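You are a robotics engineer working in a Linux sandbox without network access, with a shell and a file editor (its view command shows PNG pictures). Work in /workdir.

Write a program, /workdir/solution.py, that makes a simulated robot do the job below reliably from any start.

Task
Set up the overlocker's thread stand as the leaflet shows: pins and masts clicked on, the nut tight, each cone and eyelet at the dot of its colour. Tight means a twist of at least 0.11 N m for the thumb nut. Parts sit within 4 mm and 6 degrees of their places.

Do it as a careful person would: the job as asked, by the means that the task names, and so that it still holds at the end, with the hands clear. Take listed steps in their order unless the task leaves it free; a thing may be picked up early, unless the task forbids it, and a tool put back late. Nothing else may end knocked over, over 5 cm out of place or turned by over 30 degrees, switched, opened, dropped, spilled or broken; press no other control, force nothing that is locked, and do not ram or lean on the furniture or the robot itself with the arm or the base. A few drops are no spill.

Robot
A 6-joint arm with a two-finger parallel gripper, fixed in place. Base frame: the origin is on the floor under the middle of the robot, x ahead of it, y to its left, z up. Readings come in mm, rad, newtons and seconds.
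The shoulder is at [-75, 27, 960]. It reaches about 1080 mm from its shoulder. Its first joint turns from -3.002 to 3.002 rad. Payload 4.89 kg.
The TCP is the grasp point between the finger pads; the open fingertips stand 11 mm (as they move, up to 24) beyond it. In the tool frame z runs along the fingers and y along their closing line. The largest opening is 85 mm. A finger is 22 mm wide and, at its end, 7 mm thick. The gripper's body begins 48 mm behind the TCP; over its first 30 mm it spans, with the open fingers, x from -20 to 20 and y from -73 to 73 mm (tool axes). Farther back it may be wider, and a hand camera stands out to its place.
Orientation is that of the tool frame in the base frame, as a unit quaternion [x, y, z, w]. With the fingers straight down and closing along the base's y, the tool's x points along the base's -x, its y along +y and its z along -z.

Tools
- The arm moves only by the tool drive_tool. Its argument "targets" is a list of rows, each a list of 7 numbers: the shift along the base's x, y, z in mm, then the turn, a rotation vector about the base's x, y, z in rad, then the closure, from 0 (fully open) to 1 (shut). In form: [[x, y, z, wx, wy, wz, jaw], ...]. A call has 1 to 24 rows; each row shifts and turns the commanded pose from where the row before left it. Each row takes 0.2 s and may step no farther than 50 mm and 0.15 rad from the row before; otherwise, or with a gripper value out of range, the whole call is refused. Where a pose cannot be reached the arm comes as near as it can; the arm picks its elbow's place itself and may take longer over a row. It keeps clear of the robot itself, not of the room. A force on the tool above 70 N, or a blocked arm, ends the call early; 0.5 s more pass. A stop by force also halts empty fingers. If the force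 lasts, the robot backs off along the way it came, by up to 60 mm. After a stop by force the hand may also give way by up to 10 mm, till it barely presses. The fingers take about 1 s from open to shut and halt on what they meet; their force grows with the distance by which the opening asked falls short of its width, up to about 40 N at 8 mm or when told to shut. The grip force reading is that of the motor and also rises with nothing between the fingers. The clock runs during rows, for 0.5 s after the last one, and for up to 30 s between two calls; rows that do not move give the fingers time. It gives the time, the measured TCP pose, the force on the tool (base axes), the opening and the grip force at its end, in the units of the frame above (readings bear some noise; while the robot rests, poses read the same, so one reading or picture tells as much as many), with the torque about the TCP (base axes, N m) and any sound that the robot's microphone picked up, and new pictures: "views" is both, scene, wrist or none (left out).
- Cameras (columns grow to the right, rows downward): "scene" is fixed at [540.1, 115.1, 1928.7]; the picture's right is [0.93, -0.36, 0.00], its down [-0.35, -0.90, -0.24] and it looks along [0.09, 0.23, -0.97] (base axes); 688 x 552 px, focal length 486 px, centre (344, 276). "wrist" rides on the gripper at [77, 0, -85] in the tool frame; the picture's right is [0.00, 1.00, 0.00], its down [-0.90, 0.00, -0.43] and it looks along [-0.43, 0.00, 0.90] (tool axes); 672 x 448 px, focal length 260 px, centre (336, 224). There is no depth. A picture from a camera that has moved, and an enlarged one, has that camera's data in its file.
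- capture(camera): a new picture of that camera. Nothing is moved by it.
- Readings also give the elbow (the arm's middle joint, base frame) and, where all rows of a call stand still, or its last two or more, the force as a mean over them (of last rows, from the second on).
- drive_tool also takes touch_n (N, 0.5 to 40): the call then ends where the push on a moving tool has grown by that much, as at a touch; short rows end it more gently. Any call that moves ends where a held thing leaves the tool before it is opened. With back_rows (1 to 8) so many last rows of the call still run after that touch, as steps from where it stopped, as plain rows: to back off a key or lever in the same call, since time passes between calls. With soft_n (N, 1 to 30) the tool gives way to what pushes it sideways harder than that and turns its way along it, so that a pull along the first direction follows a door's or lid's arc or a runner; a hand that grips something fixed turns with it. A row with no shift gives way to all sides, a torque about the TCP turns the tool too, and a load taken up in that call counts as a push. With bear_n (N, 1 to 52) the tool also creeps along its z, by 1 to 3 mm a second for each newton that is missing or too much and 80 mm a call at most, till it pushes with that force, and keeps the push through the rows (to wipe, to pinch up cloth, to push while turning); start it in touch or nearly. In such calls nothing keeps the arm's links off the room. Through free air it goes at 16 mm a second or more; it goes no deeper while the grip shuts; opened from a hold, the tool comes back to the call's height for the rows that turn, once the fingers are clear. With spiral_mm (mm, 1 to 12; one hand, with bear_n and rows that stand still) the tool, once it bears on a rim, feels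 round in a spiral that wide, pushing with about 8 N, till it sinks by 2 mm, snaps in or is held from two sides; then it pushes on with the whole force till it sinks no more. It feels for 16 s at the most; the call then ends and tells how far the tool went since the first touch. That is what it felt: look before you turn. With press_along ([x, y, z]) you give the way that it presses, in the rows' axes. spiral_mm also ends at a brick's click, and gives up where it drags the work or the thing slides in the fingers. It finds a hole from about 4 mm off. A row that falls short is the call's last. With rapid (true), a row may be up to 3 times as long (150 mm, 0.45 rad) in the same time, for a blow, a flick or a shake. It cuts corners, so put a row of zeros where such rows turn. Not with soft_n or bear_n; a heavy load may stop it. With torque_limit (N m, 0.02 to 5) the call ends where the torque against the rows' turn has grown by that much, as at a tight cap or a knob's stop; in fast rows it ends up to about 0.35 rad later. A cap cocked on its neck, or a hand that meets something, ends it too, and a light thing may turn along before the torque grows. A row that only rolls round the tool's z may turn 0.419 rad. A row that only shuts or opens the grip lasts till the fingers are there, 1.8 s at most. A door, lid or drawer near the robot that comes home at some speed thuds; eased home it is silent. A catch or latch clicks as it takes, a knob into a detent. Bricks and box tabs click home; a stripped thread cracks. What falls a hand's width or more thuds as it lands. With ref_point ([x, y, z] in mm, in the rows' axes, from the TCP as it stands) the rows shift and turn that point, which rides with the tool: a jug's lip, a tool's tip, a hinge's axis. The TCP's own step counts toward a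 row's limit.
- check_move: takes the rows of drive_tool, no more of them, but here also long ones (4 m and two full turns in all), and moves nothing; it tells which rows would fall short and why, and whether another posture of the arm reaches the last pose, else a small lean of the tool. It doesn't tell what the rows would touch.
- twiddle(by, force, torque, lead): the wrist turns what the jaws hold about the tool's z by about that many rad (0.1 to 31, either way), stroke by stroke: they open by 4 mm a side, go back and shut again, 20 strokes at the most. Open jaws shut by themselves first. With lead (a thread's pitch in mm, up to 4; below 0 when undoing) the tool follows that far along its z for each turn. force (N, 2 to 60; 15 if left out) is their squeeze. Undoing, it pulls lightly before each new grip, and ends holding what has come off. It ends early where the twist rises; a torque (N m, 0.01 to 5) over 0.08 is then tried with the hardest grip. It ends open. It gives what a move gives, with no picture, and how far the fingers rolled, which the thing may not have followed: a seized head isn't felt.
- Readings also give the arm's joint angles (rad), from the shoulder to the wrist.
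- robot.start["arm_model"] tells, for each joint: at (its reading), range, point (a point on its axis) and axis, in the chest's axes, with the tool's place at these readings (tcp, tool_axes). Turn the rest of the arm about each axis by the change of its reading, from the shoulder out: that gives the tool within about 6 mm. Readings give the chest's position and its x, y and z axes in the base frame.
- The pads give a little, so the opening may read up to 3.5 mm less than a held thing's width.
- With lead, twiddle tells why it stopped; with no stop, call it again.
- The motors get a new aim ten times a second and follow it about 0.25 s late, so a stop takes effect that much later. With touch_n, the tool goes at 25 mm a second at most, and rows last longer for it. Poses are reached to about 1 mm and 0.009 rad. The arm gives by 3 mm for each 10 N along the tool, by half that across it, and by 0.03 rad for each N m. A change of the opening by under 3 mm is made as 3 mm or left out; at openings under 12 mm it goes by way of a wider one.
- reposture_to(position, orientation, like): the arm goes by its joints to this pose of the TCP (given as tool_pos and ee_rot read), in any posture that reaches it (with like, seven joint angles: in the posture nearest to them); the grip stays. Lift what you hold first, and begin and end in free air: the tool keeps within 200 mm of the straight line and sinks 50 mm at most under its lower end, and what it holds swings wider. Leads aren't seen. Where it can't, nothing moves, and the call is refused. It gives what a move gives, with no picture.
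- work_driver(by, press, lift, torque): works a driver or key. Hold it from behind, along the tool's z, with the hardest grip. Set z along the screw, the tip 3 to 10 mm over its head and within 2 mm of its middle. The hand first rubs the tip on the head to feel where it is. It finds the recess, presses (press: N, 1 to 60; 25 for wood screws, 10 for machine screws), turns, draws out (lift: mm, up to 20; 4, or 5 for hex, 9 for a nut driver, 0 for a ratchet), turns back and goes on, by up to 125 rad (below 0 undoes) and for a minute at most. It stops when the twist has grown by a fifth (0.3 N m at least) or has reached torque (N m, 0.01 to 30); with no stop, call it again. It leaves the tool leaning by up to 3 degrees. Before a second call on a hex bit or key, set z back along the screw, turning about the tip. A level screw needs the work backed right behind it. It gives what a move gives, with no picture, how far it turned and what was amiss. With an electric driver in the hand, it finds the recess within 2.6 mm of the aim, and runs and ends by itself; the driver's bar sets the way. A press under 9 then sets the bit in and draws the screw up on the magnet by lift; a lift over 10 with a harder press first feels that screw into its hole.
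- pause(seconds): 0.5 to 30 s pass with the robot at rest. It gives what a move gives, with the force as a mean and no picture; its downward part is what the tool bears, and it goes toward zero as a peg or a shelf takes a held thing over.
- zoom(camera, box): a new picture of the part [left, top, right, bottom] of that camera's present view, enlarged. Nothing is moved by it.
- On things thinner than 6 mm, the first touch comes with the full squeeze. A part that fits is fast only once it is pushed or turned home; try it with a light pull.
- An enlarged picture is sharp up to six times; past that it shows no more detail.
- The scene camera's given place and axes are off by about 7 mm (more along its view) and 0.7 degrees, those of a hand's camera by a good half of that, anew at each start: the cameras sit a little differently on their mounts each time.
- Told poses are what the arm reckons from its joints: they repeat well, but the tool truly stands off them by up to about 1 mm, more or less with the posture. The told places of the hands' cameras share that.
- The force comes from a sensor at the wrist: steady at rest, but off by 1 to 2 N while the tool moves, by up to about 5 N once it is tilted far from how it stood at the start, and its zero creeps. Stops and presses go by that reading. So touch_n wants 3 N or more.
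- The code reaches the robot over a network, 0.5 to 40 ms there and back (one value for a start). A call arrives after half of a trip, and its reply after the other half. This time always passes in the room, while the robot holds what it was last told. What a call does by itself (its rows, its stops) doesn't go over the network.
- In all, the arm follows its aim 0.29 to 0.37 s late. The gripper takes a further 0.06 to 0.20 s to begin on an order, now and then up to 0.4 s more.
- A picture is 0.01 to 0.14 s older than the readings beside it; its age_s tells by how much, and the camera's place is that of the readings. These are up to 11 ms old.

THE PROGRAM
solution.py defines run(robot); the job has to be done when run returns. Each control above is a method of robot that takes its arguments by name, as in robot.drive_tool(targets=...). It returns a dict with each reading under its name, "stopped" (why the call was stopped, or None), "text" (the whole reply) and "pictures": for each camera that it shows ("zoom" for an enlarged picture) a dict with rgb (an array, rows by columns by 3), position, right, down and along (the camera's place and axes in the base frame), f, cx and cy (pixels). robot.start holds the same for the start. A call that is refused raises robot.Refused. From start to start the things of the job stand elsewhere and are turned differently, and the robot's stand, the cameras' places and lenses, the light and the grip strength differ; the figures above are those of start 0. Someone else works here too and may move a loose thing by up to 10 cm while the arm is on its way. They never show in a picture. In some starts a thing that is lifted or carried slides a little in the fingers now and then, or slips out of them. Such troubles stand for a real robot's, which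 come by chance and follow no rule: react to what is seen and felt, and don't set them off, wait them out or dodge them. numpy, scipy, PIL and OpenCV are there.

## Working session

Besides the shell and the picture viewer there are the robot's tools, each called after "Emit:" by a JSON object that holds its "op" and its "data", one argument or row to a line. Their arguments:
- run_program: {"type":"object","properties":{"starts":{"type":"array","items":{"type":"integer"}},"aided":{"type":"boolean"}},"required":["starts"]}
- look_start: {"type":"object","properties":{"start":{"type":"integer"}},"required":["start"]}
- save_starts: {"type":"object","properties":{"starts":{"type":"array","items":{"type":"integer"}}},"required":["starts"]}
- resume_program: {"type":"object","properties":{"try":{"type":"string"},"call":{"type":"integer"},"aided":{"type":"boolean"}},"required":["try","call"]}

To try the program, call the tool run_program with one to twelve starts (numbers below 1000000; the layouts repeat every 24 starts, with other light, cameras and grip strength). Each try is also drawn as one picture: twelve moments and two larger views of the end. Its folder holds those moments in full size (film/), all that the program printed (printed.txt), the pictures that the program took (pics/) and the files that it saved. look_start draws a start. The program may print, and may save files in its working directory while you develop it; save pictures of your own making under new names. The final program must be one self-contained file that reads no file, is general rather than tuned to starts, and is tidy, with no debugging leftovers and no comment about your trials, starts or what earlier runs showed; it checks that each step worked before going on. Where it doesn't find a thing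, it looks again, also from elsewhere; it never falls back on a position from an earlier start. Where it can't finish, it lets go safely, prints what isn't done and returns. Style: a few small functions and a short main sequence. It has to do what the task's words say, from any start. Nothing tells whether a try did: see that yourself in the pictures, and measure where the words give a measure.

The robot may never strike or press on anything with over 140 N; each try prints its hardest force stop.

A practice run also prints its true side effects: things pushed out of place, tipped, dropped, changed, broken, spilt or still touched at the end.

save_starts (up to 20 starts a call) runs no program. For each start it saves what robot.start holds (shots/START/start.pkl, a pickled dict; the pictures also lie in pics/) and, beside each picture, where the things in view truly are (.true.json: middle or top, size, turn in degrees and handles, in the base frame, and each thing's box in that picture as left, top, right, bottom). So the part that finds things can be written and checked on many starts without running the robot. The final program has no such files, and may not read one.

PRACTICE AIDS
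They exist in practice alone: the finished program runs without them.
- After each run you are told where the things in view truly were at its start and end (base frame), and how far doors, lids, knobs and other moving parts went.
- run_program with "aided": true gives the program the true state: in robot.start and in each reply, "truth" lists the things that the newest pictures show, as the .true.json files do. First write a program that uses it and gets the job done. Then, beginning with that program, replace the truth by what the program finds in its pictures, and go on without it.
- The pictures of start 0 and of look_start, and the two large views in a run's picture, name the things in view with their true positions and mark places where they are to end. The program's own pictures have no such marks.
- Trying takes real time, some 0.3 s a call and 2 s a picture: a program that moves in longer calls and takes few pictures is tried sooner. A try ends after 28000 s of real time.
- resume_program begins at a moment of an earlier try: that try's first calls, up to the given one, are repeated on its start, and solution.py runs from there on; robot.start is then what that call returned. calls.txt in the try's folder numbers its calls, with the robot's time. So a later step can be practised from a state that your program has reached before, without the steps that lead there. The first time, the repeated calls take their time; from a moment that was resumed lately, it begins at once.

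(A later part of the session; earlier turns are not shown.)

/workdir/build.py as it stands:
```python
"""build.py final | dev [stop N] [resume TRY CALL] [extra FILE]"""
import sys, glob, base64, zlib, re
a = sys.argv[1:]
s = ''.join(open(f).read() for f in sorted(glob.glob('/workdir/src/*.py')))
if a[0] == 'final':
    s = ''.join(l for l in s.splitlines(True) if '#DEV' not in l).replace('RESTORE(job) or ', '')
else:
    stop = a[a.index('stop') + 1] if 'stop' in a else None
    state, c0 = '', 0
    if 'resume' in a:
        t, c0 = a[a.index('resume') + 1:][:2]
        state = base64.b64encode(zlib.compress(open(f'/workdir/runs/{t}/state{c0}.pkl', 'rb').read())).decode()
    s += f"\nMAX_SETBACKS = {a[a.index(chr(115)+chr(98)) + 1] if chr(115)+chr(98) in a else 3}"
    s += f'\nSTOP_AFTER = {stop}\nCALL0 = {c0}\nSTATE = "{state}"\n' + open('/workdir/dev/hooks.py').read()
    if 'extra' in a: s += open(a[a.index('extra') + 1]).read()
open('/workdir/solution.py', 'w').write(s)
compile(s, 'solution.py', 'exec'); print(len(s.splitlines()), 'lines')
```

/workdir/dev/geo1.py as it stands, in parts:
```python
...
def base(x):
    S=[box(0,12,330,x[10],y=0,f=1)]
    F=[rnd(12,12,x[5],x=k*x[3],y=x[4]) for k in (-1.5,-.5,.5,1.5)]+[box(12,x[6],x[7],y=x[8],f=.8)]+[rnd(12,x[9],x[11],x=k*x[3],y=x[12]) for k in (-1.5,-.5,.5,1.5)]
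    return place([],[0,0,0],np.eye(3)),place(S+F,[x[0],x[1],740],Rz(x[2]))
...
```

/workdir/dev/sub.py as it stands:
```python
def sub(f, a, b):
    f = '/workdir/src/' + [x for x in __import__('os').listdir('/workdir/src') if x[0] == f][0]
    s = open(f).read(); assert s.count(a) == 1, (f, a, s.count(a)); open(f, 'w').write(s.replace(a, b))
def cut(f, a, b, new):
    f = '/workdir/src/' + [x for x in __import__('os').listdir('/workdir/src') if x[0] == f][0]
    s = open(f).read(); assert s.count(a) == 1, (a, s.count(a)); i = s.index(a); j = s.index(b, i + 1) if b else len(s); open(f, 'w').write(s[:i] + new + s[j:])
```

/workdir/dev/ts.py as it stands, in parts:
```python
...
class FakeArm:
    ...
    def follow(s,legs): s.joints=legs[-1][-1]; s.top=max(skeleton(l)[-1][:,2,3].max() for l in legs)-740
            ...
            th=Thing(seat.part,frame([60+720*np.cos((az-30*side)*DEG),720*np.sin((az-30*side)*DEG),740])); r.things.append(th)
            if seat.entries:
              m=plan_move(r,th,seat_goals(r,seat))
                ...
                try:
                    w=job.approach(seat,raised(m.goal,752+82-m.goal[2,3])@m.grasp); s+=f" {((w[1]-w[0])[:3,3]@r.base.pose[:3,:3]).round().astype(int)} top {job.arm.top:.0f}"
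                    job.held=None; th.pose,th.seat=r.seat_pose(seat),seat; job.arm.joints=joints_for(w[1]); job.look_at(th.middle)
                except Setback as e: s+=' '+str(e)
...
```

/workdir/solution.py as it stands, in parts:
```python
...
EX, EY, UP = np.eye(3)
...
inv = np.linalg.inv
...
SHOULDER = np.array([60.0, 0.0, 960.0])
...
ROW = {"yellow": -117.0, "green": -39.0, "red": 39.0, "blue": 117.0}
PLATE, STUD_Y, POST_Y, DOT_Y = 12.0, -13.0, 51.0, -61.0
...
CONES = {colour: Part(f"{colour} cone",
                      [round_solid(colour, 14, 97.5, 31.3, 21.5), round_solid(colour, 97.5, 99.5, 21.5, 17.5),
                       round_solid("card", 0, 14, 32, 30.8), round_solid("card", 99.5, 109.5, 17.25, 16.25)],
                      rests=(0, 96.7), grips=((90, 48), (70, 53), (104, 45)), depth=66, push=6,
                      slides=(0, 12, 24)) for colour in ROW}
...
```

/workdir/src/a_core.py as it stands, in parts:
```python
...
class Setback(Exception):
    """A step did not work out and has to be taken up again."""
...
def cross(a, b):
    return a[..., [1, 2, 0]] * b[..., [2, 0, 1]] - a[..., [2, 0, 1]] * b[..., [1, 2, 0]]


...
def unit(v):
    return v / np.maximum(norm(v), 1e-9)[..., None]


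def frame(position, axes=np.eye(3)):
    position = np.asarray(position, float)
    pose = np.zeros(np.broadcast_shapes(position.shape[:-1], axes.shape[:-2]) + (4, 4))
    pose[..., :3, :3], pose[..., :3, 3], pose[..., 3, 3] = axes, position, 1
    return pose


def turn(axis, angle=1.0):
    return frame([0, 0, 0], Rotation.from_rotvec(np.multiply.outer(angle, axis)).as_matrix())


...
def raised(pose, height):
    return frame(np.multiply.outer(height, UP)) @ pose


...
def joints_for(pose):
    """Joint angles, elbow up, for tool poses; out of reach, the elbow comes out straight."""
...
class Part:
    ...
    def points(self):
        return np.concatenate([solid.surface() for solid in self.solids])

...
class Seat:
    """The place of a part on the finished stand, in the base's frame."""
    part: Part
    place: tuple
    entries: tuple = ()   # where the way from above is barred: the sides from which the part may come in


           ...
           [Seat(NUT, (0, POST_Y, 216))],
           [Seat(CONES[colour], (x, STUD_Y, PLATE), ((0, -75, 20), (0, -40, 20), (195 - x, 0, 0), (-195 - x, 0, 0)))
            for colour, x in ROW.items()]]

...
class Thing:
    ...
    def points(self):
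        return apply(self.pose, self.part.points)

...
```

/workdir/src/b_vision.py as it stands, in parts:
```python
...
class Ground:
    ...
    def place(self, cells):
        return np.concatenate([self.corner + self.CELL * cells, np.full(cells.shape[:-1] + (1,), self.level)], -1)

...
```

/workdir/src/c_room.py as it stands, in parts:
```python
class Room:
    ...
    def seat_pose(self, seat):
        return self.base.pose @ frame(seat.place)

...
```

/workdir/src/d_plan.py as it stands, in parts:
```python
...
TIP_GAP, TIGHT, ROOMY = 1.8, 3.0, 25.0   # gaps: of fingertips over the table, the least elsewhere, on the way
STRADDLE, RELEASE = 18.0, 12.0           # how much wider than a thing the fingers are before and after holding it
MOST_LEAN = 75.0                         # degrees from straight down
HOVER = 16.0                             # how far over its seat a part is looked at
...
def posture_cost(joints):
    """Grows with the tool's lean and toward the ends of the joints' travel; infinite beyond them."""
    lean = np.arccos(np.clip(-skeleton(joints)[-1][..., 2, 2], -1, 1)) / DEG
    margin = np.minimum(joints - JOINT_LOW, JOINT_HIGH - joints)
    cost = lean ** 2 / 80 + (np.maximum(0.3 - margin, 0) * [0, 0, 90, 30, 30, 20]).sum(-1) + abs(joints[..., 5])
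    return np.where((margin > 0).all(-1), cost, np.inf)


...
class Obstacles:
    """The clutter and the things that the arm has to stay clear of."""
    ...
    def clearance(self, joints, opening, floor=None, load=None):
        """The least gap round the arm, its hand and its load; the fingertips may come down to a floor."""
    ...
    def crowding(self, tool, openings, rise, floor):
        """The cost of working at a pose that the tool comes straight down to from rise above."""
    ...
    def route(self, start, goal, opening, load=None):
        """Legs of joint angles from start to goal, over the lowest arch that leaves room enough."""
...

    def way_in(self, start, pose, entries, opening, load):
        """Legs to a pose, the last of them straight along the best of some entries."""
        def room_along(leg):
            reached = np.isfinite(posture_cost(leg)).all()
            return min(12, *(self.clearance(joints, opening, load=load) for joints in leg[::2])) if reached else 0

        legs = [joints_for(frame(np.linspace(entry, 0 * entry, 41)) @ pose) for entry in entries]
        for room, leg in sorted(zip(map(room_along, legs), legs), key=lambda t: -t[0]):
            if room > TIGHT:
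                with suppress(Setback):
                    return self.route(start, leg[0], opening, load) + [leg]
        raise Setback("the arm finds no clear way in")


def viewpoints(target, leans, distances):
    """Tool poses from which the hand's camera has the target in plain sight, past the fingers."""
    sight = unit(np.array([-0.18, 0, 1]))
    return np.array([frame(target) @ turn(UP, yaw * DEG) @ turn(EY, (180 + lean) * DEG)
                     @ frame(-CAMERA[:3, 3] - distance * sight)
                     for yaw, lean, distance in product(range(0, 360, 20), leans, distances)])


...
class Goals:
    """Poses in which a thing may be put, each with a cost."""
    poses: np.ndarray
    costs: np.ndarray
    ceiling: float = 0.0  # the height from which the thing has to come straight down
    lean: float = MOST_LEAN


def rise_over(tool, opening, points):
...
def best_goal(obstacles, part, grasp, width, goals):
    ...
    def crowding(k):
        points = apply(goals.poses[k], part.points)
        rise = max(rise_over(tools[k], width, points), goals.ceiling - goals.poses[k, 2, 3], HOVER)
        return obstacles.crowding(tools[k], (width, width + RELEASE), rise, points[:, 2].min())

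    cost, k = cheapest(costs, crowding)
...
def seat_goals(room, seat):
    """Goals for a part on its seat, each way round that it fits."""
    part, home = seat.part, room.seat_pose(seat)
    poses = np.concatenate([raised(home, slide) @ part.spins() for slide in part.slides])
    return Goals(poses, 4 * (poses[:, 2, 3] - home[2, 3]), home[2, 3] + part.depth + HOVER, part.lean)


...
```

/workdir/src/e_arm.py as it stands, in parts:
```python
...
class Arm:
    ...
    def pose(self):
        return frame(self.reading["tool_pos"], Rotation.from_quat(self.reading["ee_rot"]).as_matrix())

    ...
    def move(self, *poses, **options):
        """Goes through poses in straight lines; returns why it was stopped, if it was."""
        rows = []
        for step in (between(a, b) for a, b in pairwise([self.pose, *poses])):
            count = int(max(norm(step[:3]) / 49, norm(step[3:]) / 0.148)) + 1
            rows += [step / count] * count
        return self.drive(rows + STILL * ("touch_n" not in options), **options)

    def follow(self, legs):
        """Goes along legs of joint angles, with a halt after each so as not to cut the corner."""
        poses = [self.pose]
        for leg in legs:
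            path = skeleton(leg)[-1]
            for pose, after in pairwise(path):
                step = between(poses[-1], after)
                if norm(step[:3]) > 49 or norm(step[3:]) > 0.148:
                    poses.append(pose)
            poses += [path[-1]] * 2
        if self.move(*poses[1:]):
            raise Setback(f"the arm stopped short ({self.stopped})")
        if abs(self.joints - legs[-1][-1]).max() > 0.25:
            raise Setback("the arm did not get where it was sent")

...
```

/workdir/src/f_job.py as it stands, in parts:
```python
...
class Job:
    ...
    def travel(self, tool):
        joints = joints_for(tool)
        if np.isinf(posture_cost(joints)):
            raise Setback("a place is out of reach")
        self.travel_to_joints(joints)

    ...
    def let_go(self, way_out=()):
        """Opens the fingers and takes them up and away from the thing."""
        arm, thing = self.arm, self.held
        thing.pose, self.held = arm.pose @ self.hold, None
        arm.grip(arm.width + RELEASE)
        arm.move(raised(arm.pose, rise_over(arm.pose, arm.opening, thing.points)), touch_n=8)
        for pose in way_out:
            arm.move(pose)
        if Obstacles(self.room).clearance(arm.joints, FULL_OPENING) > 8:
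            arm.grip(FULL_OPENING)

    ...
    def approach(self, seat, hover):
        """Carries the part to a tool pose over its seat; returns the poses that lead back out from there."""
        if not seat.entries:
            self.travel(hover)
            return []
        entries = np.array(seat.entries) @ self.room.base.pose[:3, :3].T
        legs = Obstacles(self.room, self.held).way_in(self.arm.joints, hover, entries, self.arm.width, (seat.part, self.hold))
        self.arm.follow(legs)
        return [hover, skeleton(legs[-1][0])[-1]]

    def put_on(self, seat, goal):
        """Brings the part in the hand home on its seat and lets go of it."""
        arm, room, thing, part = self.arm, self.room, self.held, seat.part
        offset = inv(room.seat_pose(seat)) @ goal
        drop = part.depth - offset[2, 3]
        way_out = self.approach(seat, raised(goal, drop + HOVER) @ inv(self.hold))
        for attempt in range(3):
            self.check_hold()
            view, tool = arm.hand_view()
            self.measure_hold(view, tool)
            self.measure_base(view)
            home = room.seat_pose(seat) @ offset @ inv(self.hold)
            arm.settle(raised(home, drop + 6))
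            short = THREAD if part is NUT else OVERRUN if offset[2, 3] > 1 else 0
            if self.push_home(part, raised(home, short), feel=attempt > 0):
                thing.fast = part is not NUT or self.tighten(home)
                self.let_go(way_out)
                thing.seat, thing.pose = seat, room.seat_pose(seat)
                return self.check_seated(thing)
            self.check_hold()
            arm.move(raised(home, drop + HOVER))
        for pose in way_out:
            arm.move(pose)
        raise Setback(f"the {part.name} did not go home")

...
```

```bash
cd /workdir && python3 - <<'E'
import sys; sys.path.insert(0,'dev')
from sub import *
sub('a','''    entries: tuple = ()   # where the way from above is barred: the sides from which the part may come in
''','''    covered: bool = False   # by the guide bar, so that the part has to come in from a side
''')
sub('a','''           [Seat(CONES[colour], (x, STUD_Y, PLATE), ((0, -75, 20), (0, -40, 20), (195 - x, 0, 0), (-195 - x, 0, 0)))
            for colour, x in ROW.items()]]''','''           [Seat(CONES[colour], (x, STUD_Y, PLATE), covered=True) for colour, x in ROW.items()]]''')
cut('d','    def way_in','\n\ndef viewpoints(','''    def passages(self, tool, entries, opening, load):
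        """The least gap and the joint angles along each entry that the arm can follow to a pose."""
        for entry in entries:
            leg = joints_for(entry @ tool)
            if np.isfinite(posture_cost(leg)).all():
                least = min(self.clearance(joints, opening, load=load) for joints in leg[::3])
                if least > TIGHT:
                    yield least, leg


def entries_to(room, seat):
    """Motions that bring a part to a covered seat: from the front, along the row, or swung round the shoulder."""
    if not seat.covered:
        return []
    x, left_to_go = seat.place[0], np.linspace(1, 0, 40)
    shifts = np.array([[0, -75, 20], [0, -40, 20], [195 - x, 0, 0], [-195 - x, 0, 0]]) @ room.base.pose[:3, :3].T
    here = (room.seat_pose(seat)[:3, 3] - SHOULDER) * [1, 1, 0]
    swings = np.arcsin(cross(unit(here), unit(here + shifts[2:]))[:, 2])
    return ([frame(np.outer(left_to_go, shift)) for shift in shifts]
            + [frame(SHOULDER) @ turn(UP, left_to_go * swing) @ frame(-SHOULDER) for swing in swings])
''')
sub('d','''    lean: float = MOST_LEAN
''','''    lean: float = MOST_LEAN
    entries: list = ()
''')
sub('d','''        return obstacles.crowding(tools[k], (width, width + RELEASE), rise, points[:, 2].min())
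''','''        cost = obstacles.crowding(tools[k], (width, width + RELEASE), rise, points[:, 2].min())
        if goals.entries and np.isfinite(cost):
            hover = raised(tools[k], goals.ceiling - goals.poses[k, 2, 3])
            if not any(least > 8 for least, _ in obstacles.passages(hover, goals.entries, width, (part, inv(grasp)))):
                return np.inf
        return cost
''')
sub('d','home[2, 3] + part.depth + HOVER, part.lean)','home[2, 3] + part.depth + HOVER, part.lean,\n                 entries_to(room, seat))')
cut('f','        if not seat.entries:','    def put_on','''        arm, obstacles, load = self.arm, Obstacles(self.room, self.held), (seat.part, self.hold)
        if not seat.covered:
            self.travel(hover)
            return []
        passages = obstacles.passages(hover, entries_to(self.room, seat), arm.width, load)
        for _, leg in sorted(passages, key=lambda passage: -min(passage[0], 12)):
            try:
                legs = obstacles.route(arm.joints, leg[0], arm.width, load)
            except Setback:
                continue
            arm.follow(legs + [leg])
            return [joints_for(hover)[None], leg[::-1]]
        raise Setback("the arm finds no clear way in")

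''')
sub('f','returns the poses that lead back out from there','returns the legs that lead back out from there')
sub('f','''        for pose in way_out:
            arm.move(pose)
        if Obst''','''        arm.follow(way_out)
        if Obst''')
sub('f','''        for pose in way_out:
            arm.move(pose)
        raise''','''        arm.follow(way_out)
        raise''')
sub('e','''        if abs(self.joints - legs[-1][-1]).max() > 0.25:''','''        if legs and abs(self.joints - legs[-1][-1]).max() > 0.25:''')
E
sed -i 's/if seat.entries:/if seat.covered:/; s/((w\[1\]-w\[0\])\[:3,3\]@r.base.pose\[:3,:3\])/((skeleton(w[1][-1])[-1]-skeleton(w[1][0])[-1])[:3,3]@r.base.pose[:3,:3])/; s/job.arm.joints=joints_for(w\[1\])/job.arm.joints=w[1][-1]/' dev/ts.py
python3 dev/ts.py 0 > /tmp/a.txt 2>&1 & python3 dev/ts.py 1 > /tmp/b.txt 2>&1; wait; cat /tmp/a.txt /tmp/b.txt
```

```text
839 37 116 1 118/0+24g45 [67 25  0] top 422 | 109/5+24g45 [-234    0    0] top 204 | 88/10+12g45 [-156   -8    0] top 204 | 32/20+0g53 [-78   0   0] top 168 | 28s
839 37 116 -1 118/0+24g45 [67 25  0] top 230 | 109/5+24g45 [-234    0    0] top 412 | 88/10+12g45 [-156   -8    0] top 419 | 32/20+0g53 [-78   0   0] top 335 | 28s
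794 35 122 1 18/20+0g48 [-313   -1    0] top 189 | 33/20+0g45 [-232   11    0] top 203 | 32/20+0g45 [-156    0    0] top 203 | 25/20+0g48 [-76  11   0] top 189 | 26s
   route spare=-5 least 14 ends=[17.5 17.5]
   route spare=-5 least 15 ends=[17.5 17.5]
794 35 122 -1 18/20+0g48 [-313   -1    0] top 426 | 33/20+0g45 [-232   11    0] top 424 | 32/20+0g45 [-156    0    0] top 428 | 25/20+0g48 [-76  11   0] top 417 | 28s
850 40 110 1 154/5+24g45 [-312    0    0] top 204 | 118/0+24g45 [-234    0    0] top 204 | 102/10+12g45 [-156    0    0] top 204 | 24/20+0g48 [-78   0   0] top 189 | 27s
850 40 110 -1 154/5+24g45 [-312    0    0] top 407 | 118/0+24g45 [-234    0    0] top 408 | 102/10+12g45 [-156    0    0] top 416 | 24/20+0g48 [-78   0   0] top 415 | 30s
850 40 -50 1 10/20+0g48 [  0 -75  20] top 209 | 15/20+0g48 [  0 -75  20] top 209 | 15/20+0g48 [  0 -75  20] top 209 | 15/20+0g48 [  0 -75  20] top 220 | 14s
850 40 -50 -1 10/20+0g48 [  0 -75  20] top 209 | 15/20+0g48 [  0 -75  20] top 209 | 15/20+0g48 [  0 -75  20] top 209 | 15/20+0g48 [  0 -75  20] top 209 | 15s
852 44 47 1 39/30+0g48 [  0 -40  20] top 208 | 16/20+0g48 [  0 -75  20] top 209 | 16/20+0g48 [  0 -75  20] top 209 | 16/20+0g48 [  0 -75  20] top 209 | 15s
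852 44 47 -1 39/30+0g48 [  0 -40  20] top 358 | 16/20+0g48 [  0 -75  20] top 422 | 16/20+0g48 [  0 -75  20] top 407 | 16/20+0g48 [  0 -75  20] top 334 | 15s
860 40 130 1 45/5+0g53 [75 13  0] top 353 | 118/0+24g45 [-230   20    0] top 228 | 118/0+24g45 [-152   20    0] top 228 | 46/5+0g53 [-75  13   0] top 168 | 25s
   route spare=-3 least 14 ends=[17.5 14.3]
   route spare=-2 least 17 ends=[17.5 17.5]
860 40 130 -1 45/5+0g53 [75 13  0] top 168 | 118/0+24g45 [-230   20    0] top 419 | 118/0+24g45 [-152   20    0] top 419 | 46/5+0g53 [-75  13   0] top 353 | 28s
850 40 150 1 152/5+24g45 [312   0   0] top 406 | 118/0+24g45 [234   0   0] top 408 | 99/10+12g45 [156   0   0] top 416 | 18/25+0g48 [78  0  0] top 419 | 26s
850 40 150 -1 152/5+24g45 [312   0   0] top 204 | 118/0+24g45 [234   0   0] top 204 | 99/10+12g45 [156   0   0] top 204 | 18/25+0g48 [78  0  0] top 189 | 26s
640 -39 51 1 18/20+0g48 [  0 -75  20] top 209 | 21/20+0g48 [  0 -75  20] top 209 | 23/20+0g48 [  0 -75  20] top 209 | 22/25+0g48 [  0 -75  20] top 209 | 22s
640 -39 51 -1 18/20+0g48 [  0 -75  20] top 209 | 21/20+0g48 [  0 -75  20] top 279 | 23/20+0g48 [  0 -75  20] top 279 | 22/25+0g48 [  0 -75  20] top 209 | 21s
```

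```bash
cd /workdir && python3 build.py dev stop 50 sb 7 && (nohup sh -c 'for i in $(seq 1 60); do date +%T; free -m | sed -n 2p; ps -eo pcpu,rss,args --sort=-rss | head -6 | cut -c1-120; sleep 60; done' > /tmp/load.txt 2>&1 &)
```

```text
1647 lines
```

Emit:
{"op": "run_program", "data": {
  "starts": [7,1,6,3],
  "aided": true
}}

```text
start 7: the program ran to its end; ended at 1108 s after 568 calls; force stops 0; side effects: none; picture: runs/025_start7/film.png
truly, at the start (base frame, mm): thread stand base middle [575.0, -398.0, 756.0], turned -132.0 degrees; cone holder middle [675.0, -516.0, 756.0], turned 177.0 degrees; thread cone middle [932.0, -184.0, 795.0], turned -168.0 degrees; cone holder middle [339.0, -825.0, 756.0], turned 69.0 degrees; thread cone middle [658.0, -143.0, 795.0], turned -132.0 degrees; cone holder middle [159.0, -574.0, 756.0], turned 166.0 degrees; thread cone middle [761.0, -447.0, 795.0], turned 94.0 degrees; cone holder middle [296.0, -685.0, 756.0], turned 53.0 degrees; thread cone middle [818.0, -104.0, 795.0], turned 48.0 degrees; thread guide bar middle [342.0, -368.0, 746.0], turned 75.0 degrees; long mast middle [222.0, -719.0, 752.0], turned 44.0 degrees; mast extension middle [330.0, -580.0, 796.0], turned -148.0 degrees; spool pin middle [842.0, -3.0, 749.0], turned -139.0 degrees; spool pin middle [673.0, -34.0, 749.0], turned 106.0 degrees; spool pin middle [607.0, -74.0, 748.0], turned 48.0 degrees; spool pin middle [452.0, -201.0, 748.0], turned -178.0 degrees
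truly, at the end (base frame, mm): thread stand base middle [575.0, -398.0, 756.0], turned -132.0 degrees; cone holder middle [592.0, -361.0, 780.0], turned 166.0 degrees; thread cone middle [644.0, -303.0, 807.0], turned 165.0 degrees; cone holder middle [488.0, -477.0, 780.0], turned 53.0 degrees; thread cone middle [593.0, -361.0, 807.0], turned -115.0 degrees; cone holder middle [643.0, -303.0, 780.0], turned -116.0 degrees; thread cone middle [540.0, -419.0, 807.0], turned 176.0 degrees; cone holder middle [539.0, -419.0, 780.0], turned -5.0 degrees; thread cone middle [488.0, -478.0, 807.0], turned 51.0 degrees; thread guide bar middle [608.0, -427.0, 950.0], turned -132.0 degrees; long mast middle [613.0, -432.0, 815.0], turned 138.0 degrees; mast extension middle [613.0, -432.0, 911.0], turned -131.0 degrees; thumb nut middle [613.0, -432.0, 964.0], turned 151.0 degrees
40.0, 850.0]
   plan green cone cost 16 w 48 askew 0.0 up 1 lean 20->20 q [-0.5   0.33  2.27  2.94  1.52 -0.14] -> [-0.89  0.47  1.94  2.68  1.35 -0.66]
   confirm green cone 0.93 [ 1.41 -0.4 ] | true thread cone [1.15 0.13 0.16] yaw -122.0 tilt 0 z [740.0, 850.0]
   grip 47.7 slip [ 0.41 -0.47 -0.65] [-0.06 -0.33  0.13] force [-0.8, -0.4, 0.8]
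   hold 0.84 slide 0.4 | true thread cone [ 0.71  0.49 -0.02] yaw -115.0 tilt 0 z [834.0, 944.0]
   base 0.98 [-0.61  0.54 -0.28]
   touch [0.35 0.2  0.67] [-0.9, -0.5, 2.4] [0.1, -0.05, 0.05]
   base 0.98 [ 0.4  -0.46  0.27]
   confirm green cone 0.82 [ 0.22 -0.04] | true thread cone [1.23 0.43 0.16] yaw -115.0 tilt 0 z [752.0, 862.0]
@call 526 clock 1016.8 real 1402 cpu 85
   examine red cone 0.95 [ 759.94 -447.3   794.84] moved [-2.88  0.59  0.  ] | true thread cone [1.06 0.3  0.16] yaw 94.0 tilt 0 z [740.0, 850.0]
   plan red cone cost 16 w 48 askew 0.0 up 1 lean 20->20 q [-0.65  0.9   1.16  2.27  1.85  0.89] -> [-1.03  0.46  1.94  2.65  1.32 -0.8 ]
   confirm red cone 0.90 [ 0.47 -1.11] | true thread cone [1.06 0.3  0.16] yaw 94.0 tilt 0 z [740.0, 850.0]
   grip 48.5 slip [-0.24  0.03  0.15] [-0.03 -0.01 -0.08] force [-2.0, 0.2, 0.3]
   route spare=-3 least 16 ends=[17.43 17.5 ]
   hold 0.93 slide -2.2 | true thread cone [ 0.17 -0.18  0.29] yaw 176.0 tilt 1 z [831.0, 943.0]
   base 0.98 [-0.52  0.58 -0.18]
   touch [0.21 0.27 0.38] [-0.6, -0.5, 1.0] [0.09, 0.01, 0.04]
   base 0.98 [ 0.46 -0.33  0.21]
   confirm red cone 0.87 [ 0.8  -0.95] | true thread cone [0.11 0.49 0.16] yaw 176.0 tilt 0 z [752.0, 862.0]
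@call 547 clock 1061.3 real 1463 cpu 91
   examine blue cone 0.98 [ 818.02 -104.49  794.84] moved [ 2.44 -0.36  0.  ] | true thread cone [-0.02  0.49  0.16] yaw 48.0 tilt 0 z [740.0, 850.0]
   plan blue cone cost 16 w 48 askew 0.0 up 1 lean 20->20 q [-0.32  0.71  1.57  2.63  1.55 -0.05] -> [-1.16  0.47  1.91  2.59  1.29 -0.93]
   confirm blue cone 0.94 [0.47 0.24] | true thread cone [-0.02  0.49  0.16] yaw 48.0 tilt 0 z [740.0, 850.0]
   grip 48.5 slip [-0.01  0.04  1.15] [-0.04 -0.1  -0.06] force [-0.8, -1.1, 0.9]
   hold 0.94 slide -0.1 | true thread cone [-0.35  0.84  0.35] yaw 51.0 tilt 0 z [834.0, 944.0]
   base 0.98 [-0.07  0.43 -0.04]
   touch [ 0.29 -0.75 -0.23] [-1.0, -0.8, 1.7] [0.14, -0.04, 0.07]
   base 0.98 [-0.02 -0.21  0.02]
   confirm blue cone 0.85 [-0.27 -1.06] | true thread cone [ 0.03 -0.45  0.16] yaw 51.0 tilt 0 z [752.0, 862.0]
The thread stand is set up.
end calls 568 real 1522 cpu 96

start 1: the program ran to its end; ended at 1229 s after 625 calls; force stops 0; side effects: none; picture: runs/025_start1/film.png
truly, at the start (base frame, mm): thread stand base middle [729.0, 507.0, 756.0], turned 116.0 degrees; cone holder middle [543.0, 339.0, 756.0], turned 114.0 degrees; thread cone middle [448.0, 826.0, 795.0], turned -32.0 degrees; cone holder middle [856.0, 100.0, 756.0], turned -51.0 degrees; thread cone middle [483.0, 628.0, 795.0], turned -58.0 degrees; cone holder middle [885.0, 298.0, 756.0], turned -2.0 degrees; thread cone middle [541.0, 732.0, 795.0], turned -12.0 degrees; cone holder middle [992.0, 258.0, 756.0], turned -32.0 degrees; thread cone middle [381.0, 740.0, 795.0], turned 153.0 degrees; thread guide bar middle [637.0, 354.0, 746.0], turned 133.0 degrees; long mast middle [1098.0, 233.0, 752.0], turned -48.0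 degrees; mast extension middle [1018.0, 151.0, 796.0], turned -45.0 degrees; spool pin middle [258.0, 705.0, 748.0], turned 126.0 degrees; spool pin middle [333.0, 524.0, 748.0], turned 177.0 degrees; spool pin middle [394.0, 576.0, 748.0], turned -92.0 degrees; spool pin middle [453.0, 521.0, 748.0], turned 169.0 degrees
truly, at the end (base frame, mm): thread stand base middle [729.0, 507.0, 756.0], turned 116.0 degrees; thread cone middle [793.0, 406.0, 807.0], turned -102.0 degrees; thread cone middle [758.0, 478.0, 807.0], turned -49.0 degrees; thread cone middle [722.0, 548.0, 807.0], turned 0.0 degrees; cone holder middle [792.0, 407.0, 780.0], turned 22.0 degrees; thread cone middle [692.0, 619.0, 807.0], turned 134.0 degrees; thread guide bar middle [690.0, 488.0, 950.0], turned 115.0 degrees; long mast middle [683.0, 485.0, 815.0], turned -154.0 degrees; mast extension middle [683.0, 485.0, 911.0], turned -65.0 degrees; thumb nut middle [683.0, 485.0, 964.0], turned 128.0 degrees
opped short (stopped in row 4: the held thing left the tool; the commanded pose is now the measured one).
   last: clock: 1101.5 | tool_pos: [424.0, 791.3, 1009.7] | ee_rot: [-0.493, 0.853, 0.087, 0.149] | ft_force: [0.2, 0.2, -0.3] | ft_torque: [-0.03, 0.01, 0.0] | gripper_width: 12.8 | gripper_force: 0.9 | joint angles: [0.977, 0.771, 0.0, 0.956, 2.073, 1.545, -0.066] | elbow: [219.9, 250.0, 1265.0] | joints allow a turn about 
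   found yellow cone 0.73 [493.57 898.26 766.72] -0.1
@call 573 clock 1110.6 real 1563 cpu 103
   examine yellow cone 0.90 [493.78 898.08 766.72] moved [ 0.21 -0.18  0.  ] | true thread cone [ 1.22 -0.08  0.28] yaw -34.0 tilt 97 z [727.0, 806.0]
   plan yellow cone cost 384 w 53 askew 0.0 up -0 lean 28->28 q [0.99 1.4  0.42 2.32 1.57 0.  ] -> [0.95 0.78 1.78 3.04 1.69 0.22]
   confirm yellow cone 0.93 [ 0.57 -0.47] | true thread cone [ 1.22 -0.08  0.28] yaw -34.0 tilt 97 z [727.0, 806.0]
   grip 52.8 slip [-0.05 -0.22  0.63] [-0.11  0.26  0.11] force [-0.6, 0.6, 0.2]
   down [ 0.7   0.43 -0.3 ]
@call 588 clock 1144.2 real 1597 cpu 103
   examine yellow cone 0.90 [382.14 633.07 766.72] moved [ 1.6  -2.27  0.  ] | true thread cone [0.86 0.93 0.28] yaw -50.0 tilt 97 z [724.0, 809.0]
   plan yellow cone cost 264 w 48 askew 0.0 up 1 lean 37->60 q [0.87 1.26 0.48 1.11 1.48 0.13] -> [ 0.86  0.84  2.01  3.89  1.41 -0.1 ]
   confirm yellow cone 0.90 [0.16 0.43] | true thread cone [0.86 0.93 0.28] yaw -50.0 tilt 97 z [724.0, 809.0]
   grip 47.5 slip [-0.05  0.32  0.15] [ 0.13 -0.09  0.16] force [0.2, 0.1, 0.9]
   down [ 0.03 -0.04 -0.91]
@call 602 clock 1173.6 real 1629 cpu 105
   examine yellow cone 0.91 [378.63 633.19 795.13] moved [-1.34 -1.87  0.  ] | true thread cone [ 1.37  1.81 -0.13] yaw -23.0 tilt 0 z [740.0, 850.0]
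   plan yellow cone cost 32 w 53 askew 0.0 up 1 lean 20->20 q [0.9  0.87 1.11 1.64 1.53 0.11] -> [0.27 1.13 0.62 1.51 1.31 0.83]
   confirm yellow cone 0.91 [-0.49  0.32] | true thread cone [ 1.37  1.81 -0.13] yaw -23.0 tilt 0 z [740.0, 850.0]
   grip 52.8 slip [-0.25 -0.21  0.14] [ 0.09 -0.02  0.11] force [0.4, -0.2, 0.3]
   hold 0.92 slide 2.4 | true thread cone [ 2.03 -1.18 -2.09] yaw -102.0 tilt 0 z [833.0, 943.0]
   base 0.97 [-0.21  0.01  0.08]
   touch [-0.02  0.69  2.16] [0.6, 0.3, 0.0] [-0.06, 0.01, 0.04]
   base 0.98 [-0.16 -0.13 -0.16]
   confirm yellow cone 0.89 [-0.89 -0.67] | true thread cone [ 2.44  0.07 -0.13] yaw -102.0 tilt 0 z [752.0, 862.0]
The thread stand is set up.
end calls 625 real 1696 cpu 113

start 6: the program ran to its end; ended at 1034 s after 513 calls; force stops 0; side effects: none; picture: runs/025_start6/film.png
truly, at the start (base frame, mm): thread stand base middle [714.0, 451.0, 756.0], turned 122.0 degrees; cone holder middle [898.0, 274.0, 756.0], turned 98.0 degrees; thread cone middle [408.0, 819.0, 795.0], turned 113.0 degrees; cone holder middle [861.0, 78.0, 756.0], turned 48.0 degrees; thread cone middle [432.0, 555.0, 795.0], turned -96.0 degrees; cone holder middle [1020.0, 263.0, 756.0], turned -124.0 degrees; thread cone middle [548.0, 676.0, 795.0], turned 3.0 degrees; cone holder middle [1040.0, 22.0, 756.0], turned -38.0 degrees; thread cone middle [325.0, 678.0, 795.0], turned -160.0 degrees; thread guide bar middle [680.0, 213.0, 746.0], turned -57.0 degrees; long mast middle [910.0, 152.0, 752.0], turned 143.0 degrees; mast extension middle [963.0, 44.0, 796.0], turned -43.0 degrees; spool pin middle [232.0, 569.0, 748.0], turned -156.0 degrees; spool pin middle [291.0, 496.0, 748.0], turned 166.0 degrees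; spool pin middle [401.0, 443.0, 749.0], turned -171.0 degrees; spool pin middle [528.0, 316.0, 749.0], turned -152.0 degrees
truly, at the end (base frame, mm): thread stand base middle [714.0, 451.0, 756.0], turned 122.0 degrees; thread cone middle [787.0, 359.0, 807.0], turned -140.0 degrees; thread cone middle [746.0, 426.0, 807.0], turned 102.0 degrees; thread cone middle [705.0, 490.0, 807.0], turned 140.0 degrees; cone holder middle [788.0, 359.0, 780.0], turned -80.0 degrees; thread cone middle [664.0, 557.0, 807.0], turned -38.0 degrees; thread guide bar middle [677.0, 427.0, 950.0], turned 123.0 degrees; long mast middle [671.0, 424.0, 815.0], turned -58.0 degrees; mast extension middle [671.0, 424.0, 911.0], turned 32.0 degrees; thumb nut middle [671.0, 424.0, 964.0], turned 87.0 degrees
 1 lean 20->20 q [ 0.78  0.82  1.3   2.47  1.57 -0.  ] -> [ 0.44  1.13  0.48  1.29  1.44 -2.76]
   confirm red cone 0.88 [-0.31  0.26] | true thread cone [-0.37 -0.22 -0.37] yaw 3.0 tilt 0 z [740.0, 850.0]
   grip 43.9 slip [-0.1  -0.35 -0.15] [ 0.07 -0.06  0.16] force [0.9, 0.3, 0.7]
   route spare=-7 least 13 ends=[17.5 17.5]
   hold 0.94 slide -0.9 | true thread cone [ 0.32 -0.9   0.4 ] yaw 140.0 tilt 0 z [834.0, 944.0]
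   base 0.96 [ 0.07 -0.43  0.03]
   touch [-0.13 -0.02 -0.74] [0.5, 0.4, 0.5] [-0.01, 0.02, -0.03]
   base 0.96 [-0.83  0.73 -0.35]
   confirm red cone 0.91 [ 0.9  -1.34] | true thread cone [ 0.7  -2.1  -0.37] yaw 140.0 tilt 0 z [752.0, 862.0]
@call 469 clock 927.9 real 1367 cpu 83
   examine green cone 0.96 [432.22 554.8  795.37] moved [ 0.06 -0.37  0.  ] | true thread cone [-0.22  0.2  -0.37] yaw -96.0 tilt 0 z [740.0, 850.0]
   plan green cone cost 32 w 45 askew 0.0 up 1 lean 20->20 q [ 0.78  0.51  1.88  2.74  1.57 -0.01] -> [0.45 1.13 0.5  1.35 1.77 2.54]
   confirm green cone 0.92 [0.3  0.53] | true thread cone [-0.22  0.2  -0.37] yaw -96.0 tilt 0 z [740.0, 850.0]
   grip 44.4 slip [-0.65 -0.03  0.45] [-0.13 -0.12 -0.02] force [0.7, 0.1, 0.6]
   hold 0.87 slide -1.2 | true thread cone [-0.62 -0.07  0.38] yaw 102.0 tilt 0 z [833.0, 944.0]
   base 0.98 [ 0.37  0.17 -0.29]
   touch [-0.7  -0.18 -1.35] [-0.3, -0.6, 0.9] [0.18, -0.07, -0.01]
   base 0.97 [-0.38 -1.18  0.48]
   confirm green cone 0.91 [-1.45  0.38] | true thread cone [-0.    0.77 -0.37] yaw 102.0 tilt 0 z [752.0, 862.0]
@call 490 clock 980.0 real 1433 cpu 92
   examine yellow cone 0.82 [408.04 818.84 795.37] moved [-0.87 -2.4   0.  ] | true thread cone [-0.04  0.16 -0.37] yaw 113.0 tilt 0 z [740.0, 850.0]
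   plan yellow cone cost 25 w 48 askew 0.0 up 1 lean 20->20 q [ 1.01  0.96  1.07  2.38  1.56 -0.03] -> [ 0.25  1.13  0.54  1.35  1.42 -2.7 ]
   confirm yellow cone 0.86 [0.42 0.04] | true thread cone [-0.04  0.16 -0.37] yaw 113.0 tilt 0 z [740.0, 850.0]
   grip 48.0 slip [0.04 0.09 0.22] [-0.22 -0.1   0.18] force [0.7, 1.8, 3.6]
   route spare=-5 least 14 ends=[17.5 17.5]
   hold 0.86 slide -0.8 | true thread cone [ 0.03 -0.62  0.31] yaw -140.0 tilt 0 z [834.0, 944.0]
   base 0.97 [ 0.19  0.79 -0.08]
   touch [-0.73  0.08 -0.37] [0.0, -0.1, 1.0] [0.01, -0.03, -0.01]
   base 0.95 [ 0.03 -0.36 -0.01]
   confirm yellow cone 0.91 [-0.66  0.17] | true thread cone [-0.91 -0.72 -0.37] yaw -140.0 tilt 0 z [752.0, 862.0]
The thread stand is set up.
end calls 513 real 1504 cpu 99

start 3: the program ran to its end; ended at 1026 s after 478 calls; force stops 0; side effects: stand holder1 is still touched; picture: runs/025_start3/film.png
truly, at the start (base frame, mm): thread stand base middle [677.0, 588.0, 756.0], turned 47.0 degrees; cone holder middle [831.0, 162.0, 756.0], turned 93.0 degrees; thread cone middle [639.0, 797.0, 795.0], turned 173.0 degrees; cone holder middle [611.0, 257.0, 756.0], turned 67.0 degrees; thread cone middle [443.0, 617.0, 795.0], turned 46.0 degrees; cone holder middle [1075.0, 152.0, 756.0], turned -109.0 degrees; thread cone middle [534.0, 724.0, 795.0], turned -65.0 degrees; cone holder middle [747.0, 204.0, 756.0], turned 152.0 degrees; thread cone middle [438.0, 840.0, 795.0], turned 66.0 degrees; thread guide bar middle [445.0, 384.0, 746.0], turned 137.0 degrees; long mast middle [815.0, 326.0, 752.0], turned 108.0 degrees; mast extension middle [907.0, 192.0, 796.0], turned -61.0 degrees; spool pin middle [266.0, 721.0, 749.0],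 turned -60.0 degrees; spool pin middle [379.0, 666.0, 748.0], turned -65.0 degrees; spool pin middle [401.0, 562.0, 748.0], turned -102.0 degrees; spool pin middle [462.0, 494.0, 749.0], turned 3.0 degrees
truly, at the end (base frame, mm): thread stand base middle [677.0, 588.0, 756.0], turned 47.0 degrees; cone holder middle [803.0, 570.0, 756.0], turned 123.0 degrees; thread cone middle [639.0, 797.0, 795.0], turned 173.0 degrees; cone holder middle [767.0, 664.0, 848.0], turned 69.0 degrees; thread cone middle [443.0, 617.0, 795.0], turned 46.0 degrees; cone holder middle [767.0, 664.0, 768.0], turned -34.0 degrees; thread cone middle [534.0, 724.0, 795.0], turned -65.0 degrees; cone holder middle [687.0, 334.0, 756.0], turned 166.0 degrees; thread cone middle [438.0, 840.0, 795.0], turned 66.0 degrees; thread guide bar middle [445.0, 384.0, 746.0], turned 137.0 degrees; long mast middle [815.0, 326.0, 752.0], turned 108.0 degrees; mast extension middle [907.0, 192.0, 796.0], turned -61.0 degrees; spool pin middle [739.0, 605.0, 760.0], turned 4.0 degrees; spool pin middle [660.0, 551.0, 785.0], turned 2.0 degrees; spool pin middle [607.0, 494.0, 785.0], turned -73.0 degrees; spool pin middle [713.0, 608.0, 785.0], turned -136.0 degrees
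] [-0.04, 0.0, 0.04] None
   pressed [ 2.18  1.82 20.12] [-1.8, -0.1, 6.6] 
Setback: the cone holder did not go home.
   last: clock: 920.2 | tool_pos: [765.6, 661.5, 857.0] | ee_rot: [0.705, -0.676, -0.154, -0.148] | ft_force: [-0.1, -0.5, 0.7] | mean force: [-0.33, -0.59, 0.9] | ft_torque: [0.01, -0.03, -0.01] | gripper_width: 50.8 | gripper_force: 40.1 | joint angles: [0.52, 1.271, 0.0, 0.375, 1.855, 1.192, -1.052] | elbow: [409.2, 207.9,
   down [ 0.66 -0.04  0.32]
@call 446 clock 940.9 real 1338 cpu 84
   examine cone holder 0.28 [775.92 619.63 767.96] moved [-4.28 -7.24  0.  ] | true cone holder [ 3.08 -5.63  0.04] yaw 142.0 tilt 0 z [752.0, 784.0]
   examine cone holder 0.74 [778.85 613.74 767.96] moved [ 2.93 -5.89  0.  ] | true cone holder [0.15 0.26 0.04] yaw 142.0 tilt 0 z [752.0, 784.0]
   plan cone holder cost 56 w 50 askew 0.0 up 1 lean 35->35 q [ 0.41  1.29  0.57  1.97  0.97 -1.39] -> [0.62 1.19 0.89 2.69 1.61 0.05]
   confirm cone holder 0.77 [-0.02 -0.1 ] | true cone holder [0.15 0.26 0.04] yaw 142.0 tilt 0 z [752.0, 784.0]
   grip 50.4 slip [ 0.52 -0.04  0.34] [-0.13 -0.13 -0.04] force [0.9, -0.3, 3.3]
   hold 0.94 slide -0.1 | true cone holder [-0.07  0.64  0.01] yaw 69.0 tilt 0 z [834.0, 866.0]
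   base 0.90 [-0.32  2.08 -0.77]
   touch [-0.15  0.35 19.81] [-2.1, -0.7, 3.0] [0.01, -0.07, 0.05]
      bear [764.0, 662.7, 809.4] [-2.2, -1.1, 7.4] [-0.03, -0.13, 0.04] None
   pressed [-0.15  0.25 19.71] [-1.7, -0.7, 5.0] 
   hold 0.93 slide -0.1 | true cone holder [ 0.02  0.5  -0.11] yaw 68.0 tilt 1 z [832.0, 865.0]
   base 0.91 [ 0.11  0.04 -0.01]
   touch [ 0.23 -0.08 20.04] [-1.0, -0.2, 3.4] [-0.06, 0.07, 0.07]
      bear [766.9, 659.8, 809.7] [-0.3, 1.3, 9.4] [0.02, -0.02, 0.11] None
   pressed [ 2.53 -2.98 19.94] [0.1, 0.6, 7.1] 
   hold 0.93 slide -0.0 | true cone holder [ 0.48  0.19 -0.24] yaw 68.0 tilt 0 z [830.0, 863.0]
   base 0.90 [-0.17 -0.22  0.05]
   touch [ 0.67 -0.14 20.13] [0.3, 0.0, 2.9] [-0.07, 0.15, 0.1]
      bear [766.5, 659.5, 809.6] [-0.4, 2.0, 9.6] [-0.06, -0.01, 0.09] None
   pressed [ 2.27 -3.44 19.83] [-1.4, -0.7, 5.6] 
Setback: the cone holder did not go home.
   last: clock: 1025.5 | tool_pos: [763.7, 662.4, 858.0] | ee_rot: [-0.261, 0.918, 0.082, 0.287] | ft_force: [0.1, -1.5, 1.8] | mean force: [0.19, -1.45, 1.72] | ft_torque: [0.09, 0.12, 0.16] | gripper_width: 50.0 | gripper_force: 39.3 | joint angles: [0.627, 1.098, 0.0, 0.876, 2.578, 1.611, 0.061] | elbow: [362.0, 226.9, 115
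end calls 478 real 1521 cpu 88
```

```bash
sed -n 17,40p /tmp/load.txt
```

```text
13:15:46
Mem:            3984        1893        1996          13         315        2091
%CPU   RSS COMMAND
13:16:46
Mem:            3984         943        2950          13         312        3041
%CPU   RSS COMMAND
 0.2 17384 /process_api --firecracker-init --addr 0.0.0.0:2024 --max-ws-buffer-size 32768 --block-local-connections --lo
13:17:47
Mem:            3984        1019        2861          13         324        2964
%CPU   RSS COMMAND
 0.2 16892 /process_api --firecracker-init --addr 0.0.0.0:2024 --max-ws-buffer-size 32768 --block-local-connections --lo
```

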